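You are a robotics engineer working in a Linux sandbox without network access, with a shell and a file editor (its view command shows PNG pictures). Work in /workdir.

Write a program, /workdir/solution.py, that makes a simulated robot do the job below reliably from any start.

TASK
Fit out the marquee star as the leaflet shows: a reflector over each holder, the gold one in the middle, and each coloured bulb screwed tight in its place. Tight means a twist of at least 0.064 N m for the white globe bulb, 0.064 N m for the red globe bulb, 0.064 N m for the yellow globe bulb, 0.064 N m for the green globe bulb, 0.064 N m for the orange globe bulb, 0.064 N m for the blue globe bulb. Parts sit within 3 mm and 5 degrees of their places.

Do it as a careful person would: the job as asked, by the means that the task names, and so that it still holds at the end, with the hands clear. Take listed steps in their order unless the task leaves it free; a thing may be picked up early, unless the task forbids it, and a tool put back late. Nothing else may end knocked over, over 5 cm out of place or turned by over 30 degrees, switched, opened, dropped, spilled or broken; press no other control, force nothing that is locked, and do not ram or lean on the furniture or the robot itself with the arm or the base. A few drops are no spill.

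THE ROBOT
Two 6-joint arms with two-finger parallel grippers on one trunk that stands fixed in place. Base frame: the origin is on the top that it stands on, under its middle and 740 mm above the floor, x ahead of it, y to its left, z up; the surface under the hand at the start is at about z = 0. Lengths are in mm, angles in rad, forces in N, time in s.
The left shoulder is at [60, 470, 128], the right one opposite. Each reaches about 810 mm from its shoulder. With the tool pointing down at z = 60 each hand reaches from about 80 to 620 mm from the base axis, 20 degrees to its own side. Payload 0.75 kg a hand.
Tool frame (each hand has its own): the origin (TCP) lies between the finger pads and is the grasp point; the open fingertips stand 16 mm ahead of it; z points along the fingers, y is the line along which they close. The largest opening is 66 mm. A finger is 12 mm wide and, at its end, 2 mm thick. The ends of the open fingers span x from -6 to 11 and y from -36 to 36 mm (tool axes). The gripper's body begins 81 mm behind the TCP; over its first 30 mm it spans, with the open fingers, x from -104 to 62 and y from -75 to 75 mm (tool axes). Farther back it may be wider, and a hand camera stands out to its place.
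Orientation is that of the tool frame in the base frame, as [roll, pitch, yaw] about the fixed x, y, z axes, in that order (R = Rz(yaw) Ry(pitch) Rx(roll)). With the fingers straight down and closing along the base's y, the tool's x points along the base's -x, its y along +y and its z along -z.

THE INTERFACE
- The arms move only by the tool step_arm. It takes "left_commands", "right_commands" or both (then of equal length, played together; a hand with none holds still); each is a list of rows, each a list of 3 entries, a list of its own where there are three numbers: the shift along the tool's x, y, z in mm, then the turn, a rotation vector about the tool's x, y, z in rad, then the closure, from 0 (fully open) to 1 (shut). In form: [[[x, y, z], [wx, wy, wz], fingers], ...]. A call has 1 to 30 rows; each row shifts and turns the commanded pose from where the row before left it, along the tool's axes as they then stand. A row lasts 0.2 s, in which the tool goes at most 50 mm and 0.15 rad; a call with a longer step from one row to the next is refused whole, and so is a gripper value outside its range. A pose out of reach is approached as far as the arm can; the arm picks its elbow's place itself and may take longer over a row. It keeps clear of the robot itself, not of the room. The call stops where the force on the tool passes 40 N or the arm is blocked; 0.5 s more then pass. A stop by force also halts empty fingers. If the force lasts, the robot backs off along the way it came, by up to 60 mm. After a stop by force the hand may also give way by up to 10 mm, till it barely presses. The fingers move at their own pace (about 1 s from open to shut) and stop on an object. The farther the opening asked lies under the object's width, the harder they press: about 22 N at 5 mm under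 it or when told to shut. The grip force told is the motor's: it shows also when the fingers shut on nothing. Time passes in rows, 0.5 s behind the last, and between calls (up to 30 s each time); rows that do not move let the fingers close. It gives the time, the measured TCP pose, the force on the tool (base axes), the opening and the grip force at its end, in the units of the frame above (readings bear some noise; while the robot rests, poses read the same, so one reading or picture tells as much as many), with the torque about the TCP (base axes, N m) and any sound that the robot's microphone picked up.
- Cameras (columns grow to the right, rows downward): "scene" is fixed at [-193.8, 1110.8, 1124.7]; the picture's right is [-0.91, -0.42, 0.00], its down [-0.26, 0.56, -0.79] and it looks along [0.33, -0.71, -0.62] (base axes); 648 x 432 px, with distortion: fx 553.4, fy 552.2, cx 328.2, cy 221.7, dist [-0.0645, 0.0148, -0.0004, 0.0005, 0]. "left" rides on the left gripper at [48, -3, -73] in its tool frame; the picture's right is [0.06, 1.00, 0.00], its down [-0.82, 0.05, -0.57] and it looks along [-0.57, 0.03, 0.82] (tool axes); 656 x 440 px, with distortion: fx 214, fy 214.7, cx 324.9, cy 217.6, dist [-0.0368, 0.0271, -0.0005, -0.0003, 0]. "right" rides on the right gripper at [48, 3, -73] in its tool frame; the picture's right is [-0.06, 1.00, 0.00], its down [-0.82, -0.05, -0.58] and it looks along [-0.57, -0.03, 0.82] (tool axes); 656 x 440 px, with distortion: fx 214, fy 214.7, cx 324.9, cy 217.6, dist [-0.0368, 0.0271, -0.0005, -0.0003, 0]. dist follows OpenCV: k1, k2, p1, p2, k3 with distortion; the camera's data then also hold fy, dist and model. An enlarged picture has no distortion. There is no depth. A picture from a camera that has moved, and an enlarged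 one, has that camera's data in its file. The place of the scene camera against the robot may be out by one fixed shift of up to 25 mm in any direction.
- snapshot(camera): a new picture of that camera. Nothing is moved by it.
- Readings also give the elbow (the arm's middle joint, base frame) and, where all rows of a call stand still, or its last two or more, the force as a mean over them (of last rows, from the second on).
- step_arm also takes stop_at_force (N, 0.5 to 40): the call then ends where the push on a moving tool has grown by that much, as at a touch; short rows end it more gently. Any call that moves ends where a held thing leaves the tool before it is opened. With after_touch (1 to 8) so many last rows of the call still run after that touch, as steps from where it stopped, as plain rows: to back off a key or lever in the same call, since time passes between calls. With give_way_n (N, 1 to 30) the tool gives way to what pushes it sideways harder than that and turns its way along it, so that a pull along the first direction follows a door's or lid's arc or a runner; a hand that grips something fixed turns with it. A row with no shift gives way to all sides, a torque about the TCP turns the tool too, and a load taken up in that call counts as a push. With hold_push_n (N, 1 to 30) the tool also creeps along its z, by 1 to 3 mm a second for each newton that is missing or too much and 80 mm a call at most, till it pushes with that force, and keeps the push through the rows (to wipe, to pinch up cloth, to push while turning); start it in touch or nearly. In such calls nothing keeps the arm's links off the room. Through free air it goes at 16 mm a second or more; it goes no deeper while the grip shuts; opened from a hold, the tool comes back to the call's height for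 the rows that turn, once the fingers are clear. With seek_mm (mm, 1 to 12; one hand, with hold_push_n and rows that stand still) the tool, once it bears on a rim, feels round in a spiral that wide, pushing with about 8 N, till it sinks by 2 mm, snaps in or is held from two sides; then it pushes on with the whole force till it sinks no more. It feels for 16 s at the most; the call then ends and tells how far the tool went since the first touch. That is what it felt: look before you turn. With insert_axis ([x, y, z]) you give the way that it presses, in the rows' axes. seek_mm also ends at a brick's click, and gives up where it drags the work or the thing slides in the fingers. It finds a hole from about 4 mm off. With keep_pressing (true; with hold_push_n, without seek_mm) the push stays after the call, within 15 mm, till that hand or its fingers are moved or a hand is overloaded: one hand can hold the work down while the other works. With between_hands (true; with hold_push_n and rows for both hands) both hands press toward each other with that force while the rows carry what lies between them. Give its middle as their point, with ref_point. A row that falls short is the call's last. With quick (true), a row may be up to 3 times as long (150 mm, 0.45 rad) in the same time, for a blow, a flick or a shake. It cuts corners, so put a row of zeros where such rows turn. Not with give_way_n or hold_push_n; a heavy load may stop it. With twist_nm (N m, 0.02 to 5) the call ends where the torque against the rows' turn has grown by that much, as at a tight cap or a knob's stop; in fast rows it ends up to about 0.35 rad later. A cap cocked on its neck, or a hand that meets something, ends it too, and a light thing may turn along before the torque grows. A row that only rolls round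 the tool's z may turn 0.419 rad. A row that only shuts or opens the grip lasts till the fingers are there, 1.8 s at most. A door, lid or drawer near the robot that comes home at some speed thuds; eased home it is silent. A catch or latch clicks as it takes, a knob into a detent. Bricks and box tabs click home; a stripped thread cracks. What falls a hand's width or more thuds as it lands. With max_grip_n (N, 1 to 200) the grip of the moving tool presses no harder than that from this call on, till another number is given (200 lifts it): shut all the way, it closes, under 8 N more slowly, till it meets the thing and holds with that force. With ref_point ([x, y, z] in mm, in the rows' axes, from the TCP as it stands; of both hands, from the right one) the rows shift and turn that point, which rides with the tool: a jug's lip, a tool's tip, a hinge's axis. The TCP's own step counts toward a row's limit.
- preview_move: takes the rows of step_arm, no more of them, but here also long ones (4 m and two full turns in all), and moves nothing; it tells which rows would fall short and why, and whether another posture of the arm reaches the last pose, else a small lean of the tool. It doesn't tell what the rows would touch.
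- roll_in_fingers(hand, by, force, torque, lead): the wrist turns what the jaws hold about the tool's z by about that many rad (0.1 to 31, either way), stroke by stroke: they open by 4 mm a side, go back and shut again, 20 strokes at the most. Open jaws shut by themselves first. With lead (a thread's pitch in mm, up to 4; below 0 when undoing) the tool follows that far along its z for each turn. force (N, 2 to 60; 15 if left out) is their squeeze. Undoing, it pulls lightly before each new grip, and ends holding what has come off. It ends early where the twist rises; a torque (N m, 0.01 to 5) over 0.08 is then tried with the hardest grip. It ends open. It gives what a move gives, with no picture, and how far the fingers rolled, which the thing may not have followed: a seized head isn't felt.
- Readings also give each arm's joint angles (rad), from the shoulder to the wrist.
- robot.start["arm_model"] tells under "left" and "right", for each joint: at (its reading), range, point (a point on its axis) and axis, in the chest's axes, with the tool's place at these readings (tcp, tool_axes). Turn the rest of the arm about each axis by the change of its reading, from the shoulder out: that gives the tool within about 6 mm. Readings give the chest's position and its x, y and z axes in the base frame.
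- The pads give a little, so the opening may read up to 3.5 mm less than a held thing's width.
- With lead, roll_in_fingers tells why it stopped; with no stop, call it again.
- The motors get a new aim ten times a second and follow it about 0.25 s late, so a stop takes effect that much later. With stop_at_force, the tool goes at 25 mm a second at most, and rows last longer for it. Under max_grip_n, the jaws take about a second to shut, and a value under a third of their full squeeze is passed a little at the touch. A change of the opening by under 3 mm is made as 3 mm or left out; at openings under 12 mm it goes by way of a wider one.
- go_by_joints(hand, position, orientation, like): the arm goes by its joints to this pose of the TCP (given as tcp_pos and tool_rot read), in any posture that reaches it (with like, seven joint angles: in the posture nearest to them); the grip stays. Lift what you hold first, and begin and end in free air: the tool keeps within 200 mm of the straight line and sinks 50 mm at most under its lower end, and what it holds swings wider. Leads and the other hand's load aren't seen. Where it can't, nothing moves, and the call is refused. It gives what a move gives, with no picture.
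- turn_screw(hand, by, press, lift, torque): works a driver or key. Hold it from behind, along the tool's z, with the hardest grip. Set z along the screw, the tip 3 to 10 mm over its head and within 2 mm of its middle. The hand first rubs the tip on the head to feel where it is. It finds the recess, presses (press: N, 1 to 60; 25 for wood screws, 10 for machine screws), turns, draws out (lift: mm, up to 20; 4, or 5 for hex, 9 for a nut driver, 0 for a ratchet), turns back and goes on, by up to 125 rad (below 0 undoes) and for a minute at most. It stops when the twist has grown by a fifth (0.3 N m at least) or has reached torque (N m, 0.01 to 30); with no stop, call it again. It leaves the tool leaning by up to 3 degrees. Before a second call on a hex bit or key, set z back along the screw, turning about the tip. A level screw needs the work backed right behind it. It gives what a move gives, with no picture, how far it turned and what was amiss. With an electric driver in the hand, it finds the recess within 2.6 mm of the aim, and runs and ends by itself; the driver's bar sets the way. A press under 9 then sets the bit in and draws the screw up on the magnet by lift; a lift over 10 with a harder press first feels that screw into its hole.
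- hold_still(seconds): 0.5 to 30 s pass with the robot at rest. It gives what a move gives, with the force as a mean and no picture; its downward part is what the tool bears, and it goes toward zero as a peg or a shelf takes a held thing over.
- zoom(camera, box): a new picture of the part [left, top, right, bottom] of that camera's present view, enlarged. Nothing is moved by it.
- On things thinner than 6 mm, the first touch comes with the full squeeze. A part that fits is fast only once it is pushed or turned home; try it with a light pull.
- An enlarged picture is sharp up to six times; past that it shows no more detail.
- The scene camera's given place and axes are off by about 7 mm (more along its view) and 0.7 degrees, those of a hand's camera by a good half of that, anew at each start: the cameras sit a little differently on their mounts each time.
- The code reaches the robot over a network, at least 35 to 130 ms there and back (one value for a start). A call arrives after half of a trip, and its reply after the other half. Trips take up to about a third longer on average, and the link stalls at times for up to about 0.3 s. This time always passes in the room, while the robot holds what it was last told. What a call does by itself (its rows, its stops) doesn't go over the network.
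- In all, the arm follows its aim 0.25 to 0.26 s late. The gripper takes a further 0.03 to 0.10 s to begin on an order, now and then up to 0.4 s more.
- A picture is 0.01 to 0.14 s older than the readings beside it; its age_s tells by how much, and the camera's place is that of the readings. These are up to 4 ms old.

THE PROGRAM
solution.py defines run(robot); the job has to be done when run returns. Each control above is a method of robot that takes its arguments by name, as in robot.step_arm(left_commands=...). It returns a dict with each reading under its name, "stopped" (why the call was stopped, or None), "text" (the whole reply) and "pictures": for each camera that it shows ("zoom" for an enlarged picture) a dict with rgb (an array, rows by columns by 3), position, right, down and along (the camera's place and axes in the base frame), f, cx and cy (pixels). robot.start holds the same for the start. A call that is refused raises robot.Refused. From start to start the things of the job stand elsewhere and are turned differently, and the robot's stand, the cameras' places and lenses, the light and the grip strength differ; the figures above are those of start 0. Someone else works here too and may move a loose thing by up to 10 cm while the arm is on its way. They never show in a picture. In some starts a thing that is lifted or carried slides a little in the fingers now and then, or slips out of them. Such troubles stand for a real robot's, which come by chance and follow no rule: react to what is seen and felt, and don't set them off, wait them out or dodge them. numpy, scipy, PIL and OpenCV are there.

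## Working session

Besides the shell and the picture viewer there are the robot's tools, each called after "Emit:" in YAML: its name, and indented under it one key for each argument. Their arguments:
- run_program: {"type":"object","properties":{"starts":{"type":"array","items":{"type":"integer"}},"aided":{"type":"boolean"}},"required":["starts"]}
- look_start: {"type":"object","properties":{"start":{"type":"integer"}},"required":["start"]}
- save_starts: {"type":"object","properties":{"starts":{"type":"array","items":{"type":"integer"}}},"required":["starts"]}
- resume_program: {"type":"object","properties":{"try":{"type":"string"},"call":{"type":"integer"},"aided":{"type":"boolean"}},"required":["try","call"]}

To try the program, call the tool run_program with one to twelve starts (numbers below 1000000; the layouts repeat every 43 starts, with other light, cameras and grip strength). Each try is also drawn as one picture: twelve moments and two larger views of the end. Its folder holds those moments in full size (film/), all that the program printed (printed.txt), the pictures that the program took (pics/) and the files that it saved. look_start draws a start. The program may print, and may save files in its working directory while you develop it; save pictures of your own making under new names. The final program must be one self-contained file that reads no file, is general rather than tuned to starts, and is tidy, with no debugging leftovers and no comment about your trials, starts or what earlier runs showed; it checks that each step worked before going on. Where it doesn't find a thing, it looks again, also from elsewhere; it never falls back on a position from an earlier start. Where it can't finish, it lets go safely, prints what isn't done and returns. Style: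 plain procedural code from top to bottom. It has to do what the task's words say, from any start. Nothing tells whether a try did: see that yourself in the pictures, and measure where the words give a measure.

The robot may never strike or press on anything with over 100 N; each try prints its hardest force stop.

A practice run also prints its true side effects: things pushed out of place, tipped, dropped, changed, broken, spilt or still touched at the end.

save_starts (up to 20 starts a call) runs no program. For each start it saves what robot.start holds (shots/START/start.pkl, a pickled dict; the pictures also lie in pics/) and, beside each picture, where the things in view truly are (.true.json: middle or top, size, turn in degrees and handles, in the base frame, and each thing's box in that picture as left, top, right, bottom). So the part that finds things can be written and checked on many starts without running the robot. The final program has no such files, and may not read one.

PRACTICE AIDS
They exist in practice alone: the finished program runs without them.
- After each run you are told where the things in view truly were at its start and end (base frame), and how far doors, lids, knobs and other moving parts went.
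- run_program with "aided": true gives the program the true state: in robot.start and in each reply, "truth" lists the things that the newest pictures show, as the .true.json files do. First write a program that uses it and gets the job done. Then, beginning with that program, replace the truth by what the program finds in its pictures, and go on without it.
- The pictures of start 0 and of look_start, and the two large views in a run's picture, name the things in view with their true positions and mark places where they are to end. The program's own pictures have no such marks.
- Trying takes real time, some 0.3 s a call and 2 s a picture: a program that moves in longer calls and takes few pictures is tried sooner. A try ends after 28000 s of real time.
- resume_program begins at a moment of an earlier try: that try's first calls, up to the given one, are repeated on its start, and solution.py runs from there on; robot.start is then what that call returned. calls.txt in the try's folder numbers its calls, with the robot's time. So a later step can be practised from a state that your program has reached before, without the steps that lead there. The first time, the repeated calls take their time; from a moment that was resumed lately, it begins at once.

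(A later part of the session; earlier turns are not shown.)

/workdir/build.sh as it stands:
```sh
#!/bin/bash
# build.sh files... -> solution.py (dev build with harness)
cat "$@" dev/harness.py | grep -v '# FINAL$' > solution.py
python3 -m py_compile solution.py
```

```bash
cd /workdir && ls && wc -l src/*.py && cat mk.sh && cat src/a_geometry.py
```

```text
__pycache__
all.pkl
all2.pkl
build.sh
cl.py
ctx.py
dev
ed.py
fails.py
feat.pkl
globes_res.pkl
held.pkl
leaf.py
mk.sh
mont.py
o1.txt
o2.txt
p1.py
p2.py
p3.py
p4.py
p5.py
p6.py
p7.py
pics
res.sh
runs
shots
sm.py
solution.py
src
src_022
start0
t1.py
t10.py
t11.py
t12.py
t13.py
t14.py
t15.py
t16.py
t17.py
t18.py
t19.py
t2.py
t20.py
t21.py
t22.py
t23.py
t24.py
t25.py
t26.py
t27.py
t28.py
t29.py
t3.py
t30.py
t31.py
t32.py
t33.py
t34.py
t35.py
t36.py
t37.py
t38.py
t39.py
t4.py
t40.py
t41.py
t42.py
t43.py
t44.py
t45.py
t46.py
t47.py
t48.py
t49.py
t5.py
t50.py
t51.py
t52.py
t53.py
t54.py
t6.py
t7.py
t8.py
t9.py
tr.py
tr2.py
v1.py
  351 src/a_geometry.py
  396 src/b_camera.py
  270 src/c_things.py
  172 src/d_paths.py
  170 src/e_search.py
  314 src/f_handling.py
  243 src/g_bulbs.py
   76 src/h_main.py
 1992 total
#!/bin/bash
./build.sh src/*.py dev/common.py "$@" && python3 -m pyflakes solution.py 2>/dev/null | grep -v "_LOG\|redefinition" | head
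import cv2
import numpy as np
from scipy import ndimage
from scipy.spatial.transform import Rotation

HANDS = ('left', 'right')
X, Y, Z = np.eye(3)
DEG = np.pi / 180
FIFTH = 72 * DEG


def require(condition, trouble):
    if not condition:
        raise RuntimeError(trouble)


# ---------------------------------------------------------------- geometry

def frame(position=(0, 0, 0), rotvec=(0, 0, 0)):
    pose = np.eye(4)
    pose[:3, :3] = cv2.Rodrigues(np.array(rotvec, float))[0]
    pose[:3, 3] = position
    return pose


def turn(axis, angle):
    return frame(rotvec=axis * angle)


def inverse(pose):
    return np.linalg.inv(pose)


def carry(pose, points):
    return np.asarray(points) @ pose[:3, :3].T + pose[:3, 3]


def rotvec_of(pose):
    return Rotation.from_matrix(pose[:3, :3]).as_rotvec()


def norm(vectors):
    return np.linalg.norm(vectors, axis=-1)


def unit(vectors):
    return vectors / (norm(vectors)[..., None] + 1e-12)


def heading(angle):
    return np.stack([np.cos(angle), np.sin(angle), np.zeros_like(angle)], -1)


def angle_between(a, b):
    return np.arccos(np.clip(unit(a) @ unit(b), -1, 1))


def tilt_of(pose):
    return angle_between(pose[:3, 2], Z)


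def raised(pose, height):
    return frame(Z * height) @ pose


def swing(a, b):
    """The shortest turn that takes direction a to direction b."""
    return turn(unit(np.cross(a, b)), angle_between(a, b))


def tool_pose(position, yaw=0.0, lean=0.0):
    """Fingers down; with lean > 0 they point toward the heading yaw and the camera dips."""
    return frame(position, Z * yaw) @ turn(Y, np.pi - lean)


def lines(starts, ends, count, margin=0.06):
    share = np.linspace(margin, 1 - margin, count)[:, None]
    return starts[:, None] * (1 - share) + ends[:, None] * share


# ---------------------------------------------------------------- the arms

SHOULDER = {'left': np.array([60, 470, 127.8]), 'right': np.array([60, -470, 127.8])}
UPPER_ARM, FOREARM, HAND_LENGTH = 305.87, 300.0, 199.8
OPEN = 66.0
LOWEST = np.array([-2.6, -1.3, 0.4, -2.2, 0.25, -2.97])
HIGHEST = np.array([2.6, 1.35, 2.75, 2.2, 2.12, 2.97])

# The joints are soft: how far an aim has to lead its joint against friction, how far the joint
# sags per N m of load, and by how much its resting place scatters (rad).
STICTION = np.array([2.5, 19.0, 7.5, 1.2, 3.2, 3.0]) * 1e-3
SAG = np.array([2.95, 1.6, 14.0, 7.0]) * 1e-3
SCATTER = np.array([1.3, 2.5, 3.0, 1.8, 2.2, 2.2]) * 1e-3

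# One estimate holds all that the pictures correct. Per arm: joint offsets, droop under gravity,
# base shift, tool shift and turn, and joint slack, which holds only near the present posture.
# Then x, y and yaw of the star and of the board.
OFFSET, DROOP, BASE, TOOL, SLACK = slice(0, 6), slice(6, 10), slice(10, 13), slice(13, 19), slice(19, 25)
ARM = {'left': slice(0, 25), 'right': slice(25, 50)}
STAR, BOARD = slice(50, 53), slice(53, 56)
SLACK_SPREAD = np.array([0.12, 0.12, 0.15, 0.3, 0.3, 0.3]) * DEG
ARM_SPREAD = np.r_[np.full(6, 2.5 * DEG), np.array([0.4, 0.5, 1.0, 1.0]) * DEG, np.full(3, 1.5),
                   np.full(3, 1.0), np.full(3, 0.4 * DEG), SLACK_SPREAD]

belief = {}
arms = {}


def other_hand(hand):
    return HANDS[hand == 'left']


def links(hand, q):
    """Frames of the shoulder, the elbow, the wrist and the tool."""
    shoulder = frame(SHOULDER[hand], Z * q[0]) @ turn(Y, q[1])
    elbow = shoulder @ frame(Z * UPPER_ARM, Y * q[2])
    wrist = elbow @ frame(Z * FOREARM, Z * q[3]) @ turn(Y, q[4])
    return shoulder, elbow, wrist, wrist @ frame(Z * HAND_LENGTH, Z * q[5])


def joints_of(hand, pose):
    wrist = pose[:3, 3] - HAND_LENGTH * pose[:3, 2] - SHOULDER[hand]
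    bend = np.arccos(np.clip((wrist @ wrist - UPPER_ARM ** 2 - FOREARM ** 2) / (2 * UPPER_ARM * FOREARM), -1, 1))
    yaw = np.arctan2(wrist[1], wrist[0])
    pitch = (np.arctan2(np.hypot(wrist[0], wrist[1]), wrist[2])
             - np.arctan2(FOREARM * np.sin(bend), UPPER_ARM + FOREARM * np.cos(bend)))
    rest = (turn(Z, yaw) @ turn(Y, pitch + bend))[:3, :3].T @ pose[:3, :3]
    return np.array([yaw, pitch, bend, np.arctan2(rest[1, 2], rest[0, 2]), np.arccos(np.clip(rest[2, 2], -1, 1)),
                     np.arctan2(rest[2, 1], -rest[2, 0])])


def gravity_torques(hand, q):
    """Rough load (N m) on the shoulder, elbow, forearm roll and wrist pitch."""
    shoulder, elbow, wrist, tool = links(hand, q)
    weights = np.array([carry(shoulder, Z * 150), carry(elbow, Z * 150), carry(tool, [-10, 0, -120])])
    joints = ((shoulder, 1, 0), (elbow, 1, 1), (elbow, 2, 2), (wrist, 1, 2))
    return np.array([0.009 * np.cross(link[:3, axis], Z) @ (weights[first:] - link[:3, 3]).sum(0)
                     for link, axis, first in joints])


def joint_errors(errors, torques):
    total = errors[OFFSET] + errors[SLACK]
    total[1:5] += errors[DROOP] * torques
    return total


def true_pose(hand, q=None, state=None, torques=None):
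    """Where the tool really is at the joint readings q."""
    q = arms[hand]['q'] if q is None else q
    errors = (belief['mean'] if state is None else state)[ARM[hand]]
    torques = gravity_torques(hand, q) if torques is None else torques
    tool = links(hand, q + joint_errors(errors, torques))[3]
    return frame(errors[BASE]) @ tool @ frame(*errors[TOOL].reshape(2, 3))


def readings_for(hand, pose):
    """The joint readings at which the tool really is at this pose."""
    errors = belief['mean'][ARM[hand]]
    q = joints_of(hand, frame(-errors[BASE]) @ pose @ inverse(frame(*errors[TOOL].reshape(2, 3))))
    return q - joint_errors(errors, gravity_torques(hand, q - errors[OFFSET]))


def joint_room(q):
    """How far a posture is from the limits and the singular postures; negative beyond them."""
    wrist_radius = UPPER_ARM * np.sin(q[1]) + FOREARM * np.sin(q[1] + q[2])
    return min(np.minimum(q - LOWEST, HIGHEST - q).min(), (wrist_radius - 80) / 200)


def read_pose(reply, hand):
    return frame(reply[hand + '_tcp_pos'], Rotation.from_euler('xyz', reply[hand + '_tool_rot']).as_rotvec())


def note(reply):
    """Takes over the readings of a reply. What is known of the slack fades as an arm travels."""
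    for hand in HANDS:
        arm = arms[hand]
        q = joints_of(hand, read_pose(reply, hand))
        kept = np.exp(-np.abs(q - arm.get('q', q)) @ [2, 2, 2, 1, 1, 0.5])
        fade = np.ones(len(belief['mean']))
        fade[ARM[hand]][SLACK] = kept
        fresh = np.zeros(len(fade))
        fresh[ARM[hand]][SLACK] = (1 - kept ** 2) * SLACK_SPREAD ** 2
        belief['mean'] = belief['mean'] * fade
        belief['cov'] = belief['cov'] * np.outer(fade, fade) + np.diag(fresh)
        arm.update(q=q, reply=reply, width=reply[hand + '_grip_width'])
    return reply


def sag_at(hand, q):
    return arms[hand]['drag'][:, 0] - np.r_[0, SAG * gravity_torques(hand, q), 0]


def friction_scale(hand, q):
    """The shoulder's friction grows with its load."""
    return np.r_[1, 0.47 + 0.076 * abs(gravity_torques(hand, q)[0]), 1, 1, 1, 1]


def forget_aim(hand):
    """After a call that moved the aim by itself, the aim is taken to be where the arm is."""
    arm = arms[hand]
    arm['drag'][:, 0] = 0
    arm['aim'] = arm['q'] + sag_at(hand, arm['q'])
    arm['drag_cov'][:, 0, 0] += STICTION ** 2
    arm['adrift'] = True


def anchor(robot, hand):
    """Sets the arm's aim to a known pose; only in free air."""
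    arm = arms[hand]
    forget_aim(hand)
    pose = links(hand, arm['aim'])[3]
    note(robot.go_by_joints(hand=hand, position=pose[:3, 3].tolist(), like=list(arm['reply'][hand + '_joint angles']),
                            orientation=Rotation.from_matrix(pose[:3, :3]).as_euler('xyz').tolist()))
    arm['adrift'] = False


def pieces(hand, a, b, step):
    """The way between two postures, cut so that no piece shifts or turns the tool by too much."""
    postures = np.linspace(a, b, 5)
    poses = [links(hand, q)[3] for q in postures]
    moves = [inverse(p) @ r for p, r in zip(poses, poses[1:])]
    count = max(max(norm(m[:3, 3]) / step, norm(rotvec_of(m)) * 320 / step) for m in moves) * 4
    return np.linspace(a, b, int(count) + 2)[1:]


def send(robot, hand, aims):
    """Sends joint aims as rows."""
    arm = arms[hand]
    aims = [q for a, b in zip([arm['aim']] + aims, aims) for q in pieces(hand, a, b, 45)]
    poses = [links(hand, q)[3] for q in [arm['aim']] + aims]
    moves = [inverse(a) @ b for a, b in zip(poses, poses[1:])]
    rows = [[move[:3, 3].tolist(), rotvec_of(move).tolist(), arm['closure']] for move in moves]
    for first in range(0, len(rows), 30):
        stopped = note(robot.step_arm(**{hand + '_commands': rows[first:first + 30]}))['stopped']
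        if stopped:
            forget_aim(hand)
        require(not stopped, stopped)
        arm['aim'] = aims[first:first + 30][-1]


def drive(robot, hand, postures, step=35):
    """Takes the joints through these readings, each aim leading its joint by what sag and friction take."""
    arm = arms[hand]
    q, aims = arm['q'], []
    scale = friction_scale(hand, q)
    sense = np.clip((arm['aim'] - q - sag_at(hand, q)) / arm['drag'][:, 1] / scale, -1, 1)
    for posture in postures:
        for goal in pieces(hand, q, posture, step):
            sense, scale = np.clip(sense + (goal - q) * 1500, -1, 1), friction_scale(hand, goal)
            aims.append(goal + sag_at(hand, goal) + sense * scale * arm['drag'][:, 1])
            q = goal
    distance = np.abs(q - arm['q']).sum()
    send(robot, hand, aims)
    if np.abs(q - arm['q']).max() > 0.1:
        forget_aim(hand)
    else:
        learn_drag(arm, sense, scale, q - arm['q'], distance)


def learn_drag(arm, sense, scale, shortfall, distance):
    """A small Kalman filter per joint for its remaining sag and its friction."""
    for j in range(6):
        cov = arm['drag_cov'][j]
        cov += np.diag([2.0 * min(distance + 0.15, 1.0), 0.03]) * SCATTER[j] ** 2
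        if abs(sense[j]) > 0.99:
            seen = np.array([1, sense[j] * scale[j]])
            gain = cov @ seen / (seen @ cov @ seen + SCATTER[j] ** 2)
            arm['drag'][j] += gain * shortfall[j]
            arm['drag'][j, 1] = np.clip(arm['drag'][j, 1], 0.6 * STICTION[j], 1.5 * STICTION[j])
            cov -= np.outer(gain, seen @ cov)


def slide(robot, hand, goal):
    """Moves the tool in a straight line."""
    start = true_pose(hand)
    move = inverse(start) @ goal
    count = int(max(norm(move[:3, 3]) / 12, norm(rotvec_of(move)) / 0.1)) + 1
    poses = [start @ frame(move[:3, 3] * s, rotvec_of(move) * s) for s in np.arange(1, count + 1) / count]
    drive(robot, hand, [readings_for(hand, pose) for pose in poses])


def miss(hand, goal, point=(0, 0, 0)):
    return carry(goal, point) - carry(true_pose(hand), point)


def final_steps(hand, goal, point):
    """The turns of the shoulder and of the wrist that take a point of the tool to its goal, and what each shifts."""
    q, here = arms[hand]['q'], carry(true_pose(hand), point)
    joints = np.eye(6)[[1, 3, 4]]
    slopes = np.array([(carry(true_pose(hand, q + 1e-3 * joint), point) - here) * 1e3 for joint in joints])
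    amounts = np.linalg.solve(slopes.T, carry(goal, point) - here)
    return amounts[0] * joints[0], amounts[1:] @ joints[1:], amounts[1:] @ slopes[1:]


def steer(robot, hand, goal, point, within):
    """Nudges the wrist until the shoulder alone will take a point to its goal; the joints give in small jerks."""
    for _ in range(10):
        _, wrist, shift = final_steps(hand, goal, point)
        if norm(shift) < within:
            return True
        wrist[np.abs(wrist) < 0.4 * np.abs(wrist).max()] = 0
        send(robot, hand, [arms[hand]['aim'] + wrist * 0.8])
    return False


def aim_to_sink(hand):
    """The present aim, with the shoulder's at the edge where it gives way downward."""
    arm = arms[hand]
    aim = arm['aim'].copy()
    edge = arm['q'] + sag_at(hand, arm['q']) + friction_scale(hand, arm['q']) * arm['drag'][:, 1]
    aim[1] = np.clip(aim[1], edge[1] - 0.003, edge[1] + 0.008)
    return aim


def sink(robot, hand, goal, point):
    """Turns the shoulder alone, so that a point of the tool comes down to the height of its goal."""
    send(robot, hand, [aim_to_sink(hand) + final_steps(hand, goal, point)[0]])


def settle(robot, hand, goal, point, within):
    """Corrects the place of a point that rides with the tool, as far as the soft joints allow."""
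    for _ in range(4):
        error = miss(hand, goal, point)
        if norm(error[:2]) > 5 or error[2] > 2.5:
            slide(robot, hand, goal)
        elif error[2] < -2.5:
            sink(robot, hand, goal, point)
        elif steer(robot, hand, frame(-Z * error[2]) @ goal, point, within) and abs(miss(hand, goal, point)[2]) < 3.5:
            break
    require(norm(miss(hand, goal, point)) < 7, 'the hand did not get to its place')


def set_grip(robot, hand, width, **options):
    arms[hand]['closure'] = float(np.clip(1 - width / OPEN, 0, 1))
    note(robot.step_arm(**{hand + '_commands': [[[0, 0, 0], [0, 0, 0], arms[hand]['closure']]]}, **options))
    return arms[hand]['width']


def wake_arms(robot):
    belief['mean'] = np.zeros(56)
    belief['cov'] = np.diag(np.r_[ARM_SPREAD, ARM_SPREAD, [500, 500, 1] * 2] ** 2)
    for hand in HANDS:
        side = 1 if hand == 'right' else -1
        lens = Rotation.from_euler('xyz', [-35.12, 0, 90 + 3.4 * side], degrees=True).as_rotvec()
        arms[hand] = {'closure': 0.0, 'held': None, 'mount': frame([48, 3 * side, -73], lens),
                      'drag': np.stack([np.zeros(6), STICTION], 1),
                      'drag_cov': np.array([np.eye(2) * 0.02 * s ** 2 for s in STICTION])}
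    note(robot.start)
    for hand in HANDS:
        anchor(robot, hand)
        arms[hand]['drag_cov'][:, 0, 0] = SCATTER ** 2
```

```bash
cd /workdir && cat src/b_camera.py
```

```text
# ---------------------------------------------------------------- pictures and edges

# The three edges that outline a finger, as corners in the tool frame with the gripper open.
FINGER = np.array([[13.45, 47.35, -11.2], [8.4, 33.26, 16.7], [-1.6, 33.0, 15.7], [-20.27, 38.22, -35.2]])


def as_picture(data, hand, zoom=1.0):
    arm = arms[hand]
    return {'hand': hand, 'q': arm['q'], 'width': arm['width'], 'zoom': zoom,
            'rgb': cv2.GaussianBlur(data['rgb'].astype(np.float32), (0, 0), 0.6 + 0.1 * zoom) + 1,
            'f': np.array([data['f'], data.get('fy', data['f'])]), 'centre': np.array([data['cx'], data['cy']]) - 0.5,
            'dist': np.array(data.get('dist', np.zeros(5)), float), 'pose': true_pose(hand) @ arm['mount']}


def snap(robot, hand):
    return as_picture(robot.snapshot(camera=hand)['pictures'][hand], hand)


def enlarge(robot, picture, point, radius):
    """An enlarged picture of what lies within radius of a point of the picture just taken."""
    height, width = picture['rgb'].shape[:2]
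    middle = np.nan_to_num(project(picture, point))
    half = np.clip(radius * picture['f'][0] / norm(point - picture['pose'][:3, 3]), 45, 160) * np.array([1.48, 1])
    middle = np.clip(middle, half, [width, height] - half)
    box = np.r_[middle - half, middle + half].round().astype(int).tolist()
    data = robot.zoom(camera=picture['hand'], box=box)['pictures']['zoom']
    return as_picture(data, picture['hand'], data['f'] / picture['f'][0])


def project(picture, points, pose=None):
    """Pixels of points; NaN for those behind the camera or far outside its view."""
    pose = picture['pose'] if pose is None else pose
    local = (points - pose[:3, 3]) @ pose[:3, :3]
    depth = np.where(local[..., 2] > 0.4 * norm(local), local[..., 2], np.nan)
    x, y = local[..., 0] / depth, local[..., 1] / depth
    k1, k2, p1, p2 = picture['dist'][:4]
    r2 = x * x + y * y
    radial = 1 + r2 * (k1 + r2 * k2)
    return np.stack([x * radial + 2 * p1 * x * y + p2 * (r2 + 2 * x * x),
                     y * radial + p1 * (r2 + 2 * y * y) + 2 * p2 * x * y], -1) * picture['f'] + picture['centre']


def sample(image, pixels):
    flat = np.nan_to_num(pixels, nan=-9).reshape(-1, 2).astype(np.float32)
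    padded = np.resize(flat, (len(flat) // 1000 + 1, 1000, 2))
    values = cv2.remap(image, padded, None, cv2.INTER_LINEAR, borderMode=cv2.BORDER_REPLICATE)
    return values.reshape(-1, *image.shape[2:])[:len(flat)].reshape(pixels.shape[:-1] + image.shape[2:])


def finger_corners(width):
    corners = FINGER - Y * (OPEN - min(width, OPEN)) / 2
    return np.array([corners, corners[::-1] * [1, -1, 1]])


def clear_view(picture):
    """A mask of the pixels that the hand's own fingers do not cover."""
    if 'clear' not in picture:
        mask = np.ones(picture['rgb'].shape[:2], np.uint8)
        right, left = project(picture, finger_corners(picture['width']), arms[picture['hand']]['mount'])
        for (far, tip, heel, low), side in ((right, 1), (left[::-1], -1)):
            outline = [far, tip, heel, low + 3 * (low - heel), [side * 9000, 9000], [side * 9000, far[1] - 150]]
            cv2.fillPoly(mask, [np.int32(outline)], 0)
        mask[[0, -1]] = mask[:, [0, -1]] = 0
        picture['clear'] = cv2.erode(mask, np.ones((3, 3), np.uint8), iterations=int(2 + picture['zoom']))
    return picture['clear']


def in_view(picture, pixels):
    return sample(clear_view(picture), pixels) > 0


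def is_white(rgb):
    return (rgb.min(-1) > 0.55 * rgb.max(-1)) & (rgb[..., 1] > 80)


def is_red(rgb):
    return (rgb[..., 0] > 1.6 * rgb[..., 1]) & (rgb[..., 1] < 1.6 * rgb[..., 2]) & (rgb[..., 0] > 35)


def is_wood(rgb):
    return (rgb[..., 0] > 1.45 * rgb[..., 2]) & (rgb[..., 0] < 1.8 * rgb[..., 1]) & (rgb[..., 1] > 1.1 * rgb[..., 2])


def is_mat(rgb):
    return (rgb[..., 0] < 1.25 * rgb[..., 2]) & (rgb[..., 2] < 1.6 * rgb[..., 0]) & (rgb.max(-1) < 150)


# Kinds of edge: from the colours inside and outside and the slope across, its strength and whether it is one.
def star_edge(inner, outer, slope):
    return -slope[..., 1], is_white(inner) & is_red(outer)


def holder_edge(inner, outer, slope):
    return slope[..., 0], (inner.max(-1) < 70) & (outer[..., 0] > 2 * inner[..., 0]) & ~is_red(inner)


def mat_edge(inner, outer, slope):
    return slope[..., 0], is_mat(inner) & is_wood(outer)


def rack_edge(inner, outer, slope):
    return -slope[..., 0], is_wood(inner) & is_mat(outer)


def hole_edge(inner, outer, slope):
    return slope[..., 0], is_wood(outer) & (inner[..., 0] < 0.75 * outer[..., 0])


def finger_edge(inner, outer, slope):
    return slope.mean(-1), inner.max(-1) < 110


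def any_edge(inner, outer, slope):
    return norm(slope) / 1.7, True


def curve_normals(pixels):
    """Outward normals of curves that run counter-clockwise round their inside."""
    along = np.gradient(pixels, axis=-2)
    return unit(np.stack([-along[..., 1], along[..., 0]], -1))


def find_edges(picture, kind, pixels, normals, reach):
    """For each pixel, how far along its normal the edge lies; NaN where there is none."""
    side = int(4 + picture['zoom'])
    count = int(2 * reach) + 1
    steps = np.arange(-count - side, count + side + 1) * 0.5
    places = pixels[:, None] + steps[:, None] * normals[:, None]
    profile = ndimage.gaussian_filter1d(sample(picture['rgb'], places), 1.0, axis=1)
    slope = np.gradient(profile, 0.5, axis=1)[:, side:-side]
    strength, fitting = kind(profile[:, :-2 * side], profile[:, 2 * side:], slope)
    if kind is not finger_edge:
        fitting = fitting & in_view(picture, places[:, side:-side])
    before, here, after = strength[:, :-2], strength[:, 1:-1], strength[:, 2:]
    steps = steps[side + 1:-side - 1]
    peaks = (here > before) & (here >= after) & (here > 2.0) & fitting[:, 1:-1]
    scores = peaks * np.sqrt(np.abs(here)) * np.exp(-(steps / reach) ** 2)
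    best = np.arange(len(pixels)), scores.argmax(1)
    fine = 0.25 * (before - after)[best] / np.minimum((before - 2 * here + after)[best], -1e-6)
    return np.where(scores[best] > 0, steps[best[1]] + fine, np.nan)


def fit_edges(model, mean, cov, reaches, start=None):
    """Moves a model's curves onto the edges in its pictures, held back by a prior.

    model(x) lists (picture, kind of edge, curves in pixels). Returns x, its covariance and,
    per entry, how many points lie on an edge and how many are in view."""
    values, vectors = np.linalg.eigh(cov)
    root = vectors * np.sqrt(np.maximum(values, 1e-14))
    v = np.zeros(len(mean)) if start is None else np.linalg.solve(root, start - mean)

    def all_pixels(entries):
        return np.concatenate([curves.reshape(-1, 2) for _, _, curves in entries])

    for reach in reaches:
        entries = model(mean + root @ v)
        normals = [curve_normals(curves).reshape(-1, 2) for _, _, curves in entries]
        gaps, scales, shown = [], [], []
        for (picture, kind, curves), normal in zip(entries, normals):
            pixels, scale = curves.reshape(-1, 2), picture['zoom'] ** (0.5 if reach < 3 else 1)
            seen = np.isfinite(normal[:, 0]) & (kind is finger_edge or in_view(picture, pixels))
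            gap = np.full(len(pixels), np.nan)
            if seen.any():
                gap[seen] = find_edges(picture, kind, pixels[seen], normal[seen], reach * scale)
            gaps.append(gap)
            scales.append(np.full(len(gap), scale))
            shown.append(seen.sum())
        here, normals, scales = all_pixels(entries), np.concatenate(normals), np.concatenate(scales)
        slopes = np.stack([((all_pixels(model(mean + root @ v + 1e-4 * column)) - here) * normals).sum(1) * 1e4
                           for column in root.T], 1) / scales[:, None]
        gap = np.concatenate(gaps) / scales
        used = np.isfinite(gap) & np.isfinite(slopes).all(1)
        gap, slopes, step = np.where(used, gap, 0), np.where(used[:, None], slopes, 0), np.zeros(len(v))
        for spread in reach * np.array([1.0, 0.5, 0.3, 0.2, 0.2]):
            weights = used / (1 + ((gap - slopes @ step) / spread) ** 2) ** 1.5 / (2 * spread) ** 2
            information = slopes.T @ (slopes * weights[:, None]) + np.eye(len(v))
            step = np.linalg.solve(information, slopes.T @ (weights * gap) - v)
        v = v + step
    close = np.split(used & (np.abs(gap - slopes @ step) < 0.7), np.cumsum([len(g) for g in gaps])[:-1])
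    counts = np.array([[part.sum() for part in close], shown]).T
    return mean + root @ v, root @ np.linalg.inv(information) @ root.T, counts


def calibrate_mount(hand, pictures):
    """Finds where the camera sits on the gripper from the outline of the open fingers."""
    picture = dict(pictures[0], rgb=np.max([p['rgb'] for p in pictures], 0))
    corners = finger_corners(OPEN)
    edges = lines(corners[:, :-1].reshape(-1, 3), corners[:, 1:].reshape(-1, 3), 12, 0.15)
    mount = arms[hand]['mount']
    normals = curve_normals(project(picture, edges, mount))
    shifts = np.mgrid[-14:15, -14:15, -14:15:2].reshape(3, -1).T
    pixels = project(picture, edges[:, ::2] - shifts[:, None, None], mount)
    light = ndimage.gaussian_filter(np.log(picture['rgb'].mean(2) + 15), 1.3)
    contrast = sample(light, pixels + 2 * normals[:, ::2]) - sample(light, pixels - 2 * normals[:, ::2])
    start = np.r_[shifts[np.clip(contrast, -0.3, 0.5).sum((1, 2)).argmax()], 0, 0, 0]

    def moved(x):
        return frame(x[:3]) @ mount @ frame(rotvec=x[3:])

    x, _, counts = fit_edges(lambda x: [(picture, finger_edge, project(picture, edges, moved(x)))], np.zeros(6),
                             np.diag(np.r_[[6.0] * 3, [0.35 * DEG] * 3] ** 2), (4, 2.5, 1.5, 1.5), start)
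    arms[hand]['mount'] = moved(x)
    for picture in pictures:
        picture.pop('clear', None)
    return counts[0, 0] > 0.5 * counts[0, 1]


# ---------------------------------------------------------------- the star and the board

FACE_Z, RIM_Z, HOLDER_Z, MAT_Z, RACK_Z = 36.8, 40.7, 51.7, 11.2, 26.0
HOLDER_RADIUS, RACK_HOLE_RADIUS = 9.8, 6.3

# In the star's frame x points to the hanger. Holder 0 is the middle one, the others run counter-clockwise.
STAR_CORNERS = heading(np.arange(10) * 36 * DEG) * np.array([146.0, 74.0] * 5)[:, None]
HOLDERS = np.vstack([np.zeros(3), heading(np.arange(5) * FIFTH) * 81.8]) + Z * HOLDER_Z
HANGER = X * 158
COLOURS = ('white', 'red', 'yellow', 'green', 'orange', 'blue')
METALS = ('gold',) + ('silver',) * 5

SQUARE = np.array([[1, -1, 0], [1, 1, 0], [-1, 1, 0], [-1, -1, 0]])
BOARD_FROM_STAR = np.array([21.7, 0, 0])
MAT_HALF, RACK_HALF = np.array([154, 364, 0]), np.array([124.7, 16.75, 0])
RACKS = np.array([[0, -214.7, 0], [0, -319.7, 0]])
RACK_HOLES = (RACKS[:, None] + np.outer([-95, 0, 95], X)).reshape(-1, 3) + Z * RACK_Z
CIRCLE, RING = heading(np.linspace(0, 2 * np.pi, 17)), heading(np.linspace(0, 2 * np.pi, 29))

# The parts: each a dict with kind, colour, pose (its z is the part's axis) and seat, its pose on the star or None.
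things = []


def is_seated(thing):
    return thing['kind'] == 'reflector' and thing['seat'] is not None


def placed(part, state=None):
    x, y, yaw = (belief['mean'] if state is None else state)[part]
    return frame([x, y, 0], Z * yaw)


def wall_edges(corners, eye, z_from_inside, z_from_outside, count):
    """The outline of a low wall: its foot or its top, by the side that the camera is on."""
    ends = np.roll(corners, -1, 0)
    inside = np.cross(ends - corners, eye - corners)[:, 2] > 0
    return lines(corners, ends, count) + np.where(inside, z_from_inside, z_from_outside)[:, None, None] * Z


def landmarks(eye, state):
    """The kinds of edge of the star, of its reflectors and of the board, each with its curves."""
    star, board = placed(STAR, state), placed(BOARD, state)
    over_star, over_board = carry(inverse(star), eye), carry(inverse(board), eye)
    away = HOLDERS - over_star
    far_halves = heading(np.arctan2(away[:, 1], away[:, 0])[:, None] + np.linspace(-1.6, 1.6, 13))
    rims = [carry(thing['seat'], RING * radius) for thing in things if is_seated(thing) for radius in (RIM_OUTER, RIM_INNER)]
    racks = [wall_edges(rack + SQUARE * RACK_HALF, over_board, RACK_Z, MAT_Z, 12) for rack in RACKS]
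    of_star = ((star_edge, wall_edges(STAR_CORNERS, over_star, FACE_Z, RIM_Z, 16)),
               (holder_edge, HOLDERS[:, None] + HOLDER_RADIUS * far_halves),
               (any_edge, np.reshape(rims, (-1, len(RING), 3))))
    of_board = ((mat_edge, wall_edges(SQUARE * MAT_HALF, over_board, MAT_Z, MAT_Z, 50)),
                (rack_edge, np.concatenate(racks)), (hole_edge, RACK_HOLES[:, None] + RACK_HOLE_RADIUS * CIRCLE))
    for _, curves in of_star:
        curves[unit(over_star - curves)[..., 2] < 0.25] = np.nan
    return ([(kind, carry(star, curves)) for kind, curves in of_star]
            + [(kind, carry(board, curves)) for kind, curves in of_board])


def without_things(picture, hide):
    """The picture with those things masked out as well."""
    mask = clear_view(picture).copy()
    for thing in hide:
        for points in body_of(thing):
            pixels = project(picture, carry(thing['pose'], points))
            if np.isfinite(pixels).all():
                cv2.fillConvexPoly(mask, cv2.convexHull(np.int32(pixels.round())), 0)
    return dict(picture, clear=mask)


def masked_for(picture):
    """For each kind of landmark, the picture without the things that hide it."""
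    bare, over_reflectors = (without_things(picture, [t for t in things if not (keep and is_seated(t))]) for keep in (0, 1))
    return [bare, over_reflectors, over_reflectors, bare, bare, bare]


def camera_pose(picture, state=None):
    return true_pose(picture['hand'], picture['q'], state) @ arms[picture['hand']]['mount']


def fit_landmarks(picture, start, star_spread, reaches, kinds=None):
    """The estimate that fits a picture best, searched from a start; and the counts of edge points."""
    hand, masked = picture['hand'], masked_for(picture)[:kinds]
    cov = belief['cov'].copy()
    cov[ARM[hand], ARM[hand]][SLACK, SLACK] += np.diag(SLACK_SPREAD ** 2) * 0.2
    cov[STAR, STAR] += np.diag([star_spread, star_spread, star_spread / 130]) ** 2
    free = np.r_[ARM[hand], STAR, BOARD]
    prior = cov[np.ix_(free, free)]

    def model(x):
        state = belief['mean'].copy()
        state[free] = x
        camera = camera_pose(picture, state)
        return [(shown, kind, project(shown, curves, camera))
                for shown, (kind, curves) in zip(masked, landmarks(camera[:3, 3], state))]

    rough = fit_edges(lambda x: [entry for entry in model(x) if entry[1] is not any_edge],
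                      belief['mean'][free], prior, reaches, start[free])[0] if reaches else start[free]
    x, posterior, counts = fit_edges(model, belief['mean'][free], prior, (2.5, 1.5), rough)
    gain = np.linalg.solve(prior, cov[free]).T
    cov -= gain @ (prior - posterior) @ gain.T
    return {'mean': belief['mean'] + gain @ (x - belief['mean'][free]), 'cov': (cov + cov.T) / 2}, counts


def nudged_star(picture, state):
    """The state with the star shifted and turned a little, to where its edges suit a picture best."""
    camera, masked = camera_pose(picture, state), masked_for(picture)
    shifts, best = spots_round(np.zeros(3), 12, 1.5), (-np.inf,)
    for yaw in np.arange(-4, 5, 2) * DEG:
        turned = state.copy()
        turned[STAR] += Z * yaw
        score = sum(evidence(shown, project(shown, curves + shifts[:, None, None], camera))
                    for shown, (_, curves) in zip(masked[:3], landmarks(camera[:3, 3], turned)))
        turned[STAR] += shifts[score.argmax()]
        best = max(best, (score.max(), turned), key=lambda entry: entry[0])
    return best[1]


def shifted_star(picture, state):
    """The state with the star wherever in a picture a white star with a red rim fits best."""
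    cell, corner = 3.0, np.array([-50.0, -600.0])
    ground = np.dstack([*(np.mgrid[:300, :400] * cell + corner[:, None, None]), np.full((300, 400), FACE_Z)])
    pixels = project(picture, ground, camera_pose(picture, state))
    colours, seen = sample(picture['rgb'], pixels), in_view(picture, pixels)
    white, red = np.float32(is_white(colours) & seen), np.float32(is_red(colours) & seen)
    best = (-np.inf,)
    for yaw in state[STAR][2] + np.arange(-36, 36, 4) * DEG:
        shape = np.zeros((121, 121), np.uint8)
        cv2.fillPoly(shape, [np.int32(carry(turn(Z, yaw), STAR_CORNERS)[:, 1::-1] / cell + 60.5)], 1)
        rim = np.float32(cv2.dilate(shape, np.ones((3, 3), np.uint8), iterations=4) - shape)
        score = cv2.filter2D(white, -1, shape - 2 * rim) + cv2.filter2D(red, -1, rim - shape)
        at = np.unravel_index(score.argmax(), score.shape)
        best = max(best, (score[at], *(np.array(at) * cell + corner), yaw))
    shifted = state.copy()
    shifted[STAR] = best[1:]
    return shifted


def locate(picture):
    """Corrects the estimate by the landmarks in a picture; where the star's do not fit, it may have been pushed."""
    estimate, counts = fit_landmarks(picture, belief['mean'], 0.1, (9, 4))
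    for search, spread, reaches in ((nudged_star, 6, ()), (shifted_star, 40, (20, 10, 5))):
        found, shown = counts[:3].sum(0)
        if shown < 40 or found > 0.6 * shown:
            break
        other, more = fit_landmarks(picture, search(picture, estimate['mean']), spread, reaches)
        if more[:3, 0].sum() > max(1.3 * found + 12, 0.5 * more[:3, 1].sum()) and more[:, 0].sum() > counts[:, 0].sum() + 12:
            say('star moved', other['mean'][STAR] - belief['mean'][STAR], counts[:3].ravel(), more[:3].ravel())  # DEV
            estimate, counts = other, more
    belief.update(estimate)
    picture['pose'] = camera_pose(picture)
    return counts


def catch_star(picture):
    """Searches a whole picture for the star; tells whether it is there."""
    estimate, counts = fit_landmarks(picture, shifted_star(picture, belief['mean']), 0, (20, 10, 5), kinds=1)
    if counts[0, 0] < max(70, 0.7 * counts[0, 1]):
        return False
    belief.update(estimate)
    picture['pose'] = camera_pose(picture)
    return True


def find_hanger(picture):
    """Turns the star's frame to the point with the hanger's black mark; tells whether the picture shows it."""
    spots = np.array([[r, side, FACE_Z] for r in (120, 124, 128, 132) for side in (-1.5, 1.5)])
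    pixels = project(picture, np.array([carry(placed(STAR) @ turn(Z, k * FIFTH), spots) for k in range(5)]))
    light = np.log(sample(picture['rgb'], pixels)[..., 1]).mean(1)
    light[~in_view(picture, pixels).all(1)] = np.inf
    darkest, second, _, fourth, _ = np.sort(light)
    if np.isinf(fourth) or second - darkest < 0.3:
        return False
    belief['mean'][STAR][2] += light.argmin() * FIFTH
    return True


def doubt_star(shift):
    """Allows for the star having been pushed along by about so many mm."""
    belief['cov'][STAR, STAR] += np.diag([shift, shift, shift / 150]) ** 2


def expect_board():
    """Looks for the board under the star from now on."""
    belief['mean'][BOARD] = belief['mean'][STAR] + placed(STAR)[:3, :3] @ BOARD_FROM_STAR
    belief['cov'][BOARD] = belief['cov'][STAR]
    belief['cov'][:, BOARD] = belief['cov'][:, STAR]
    belief['cov'][BOARD, BOARD] += np.diag([10, 10, 0.03]) ** 2
```

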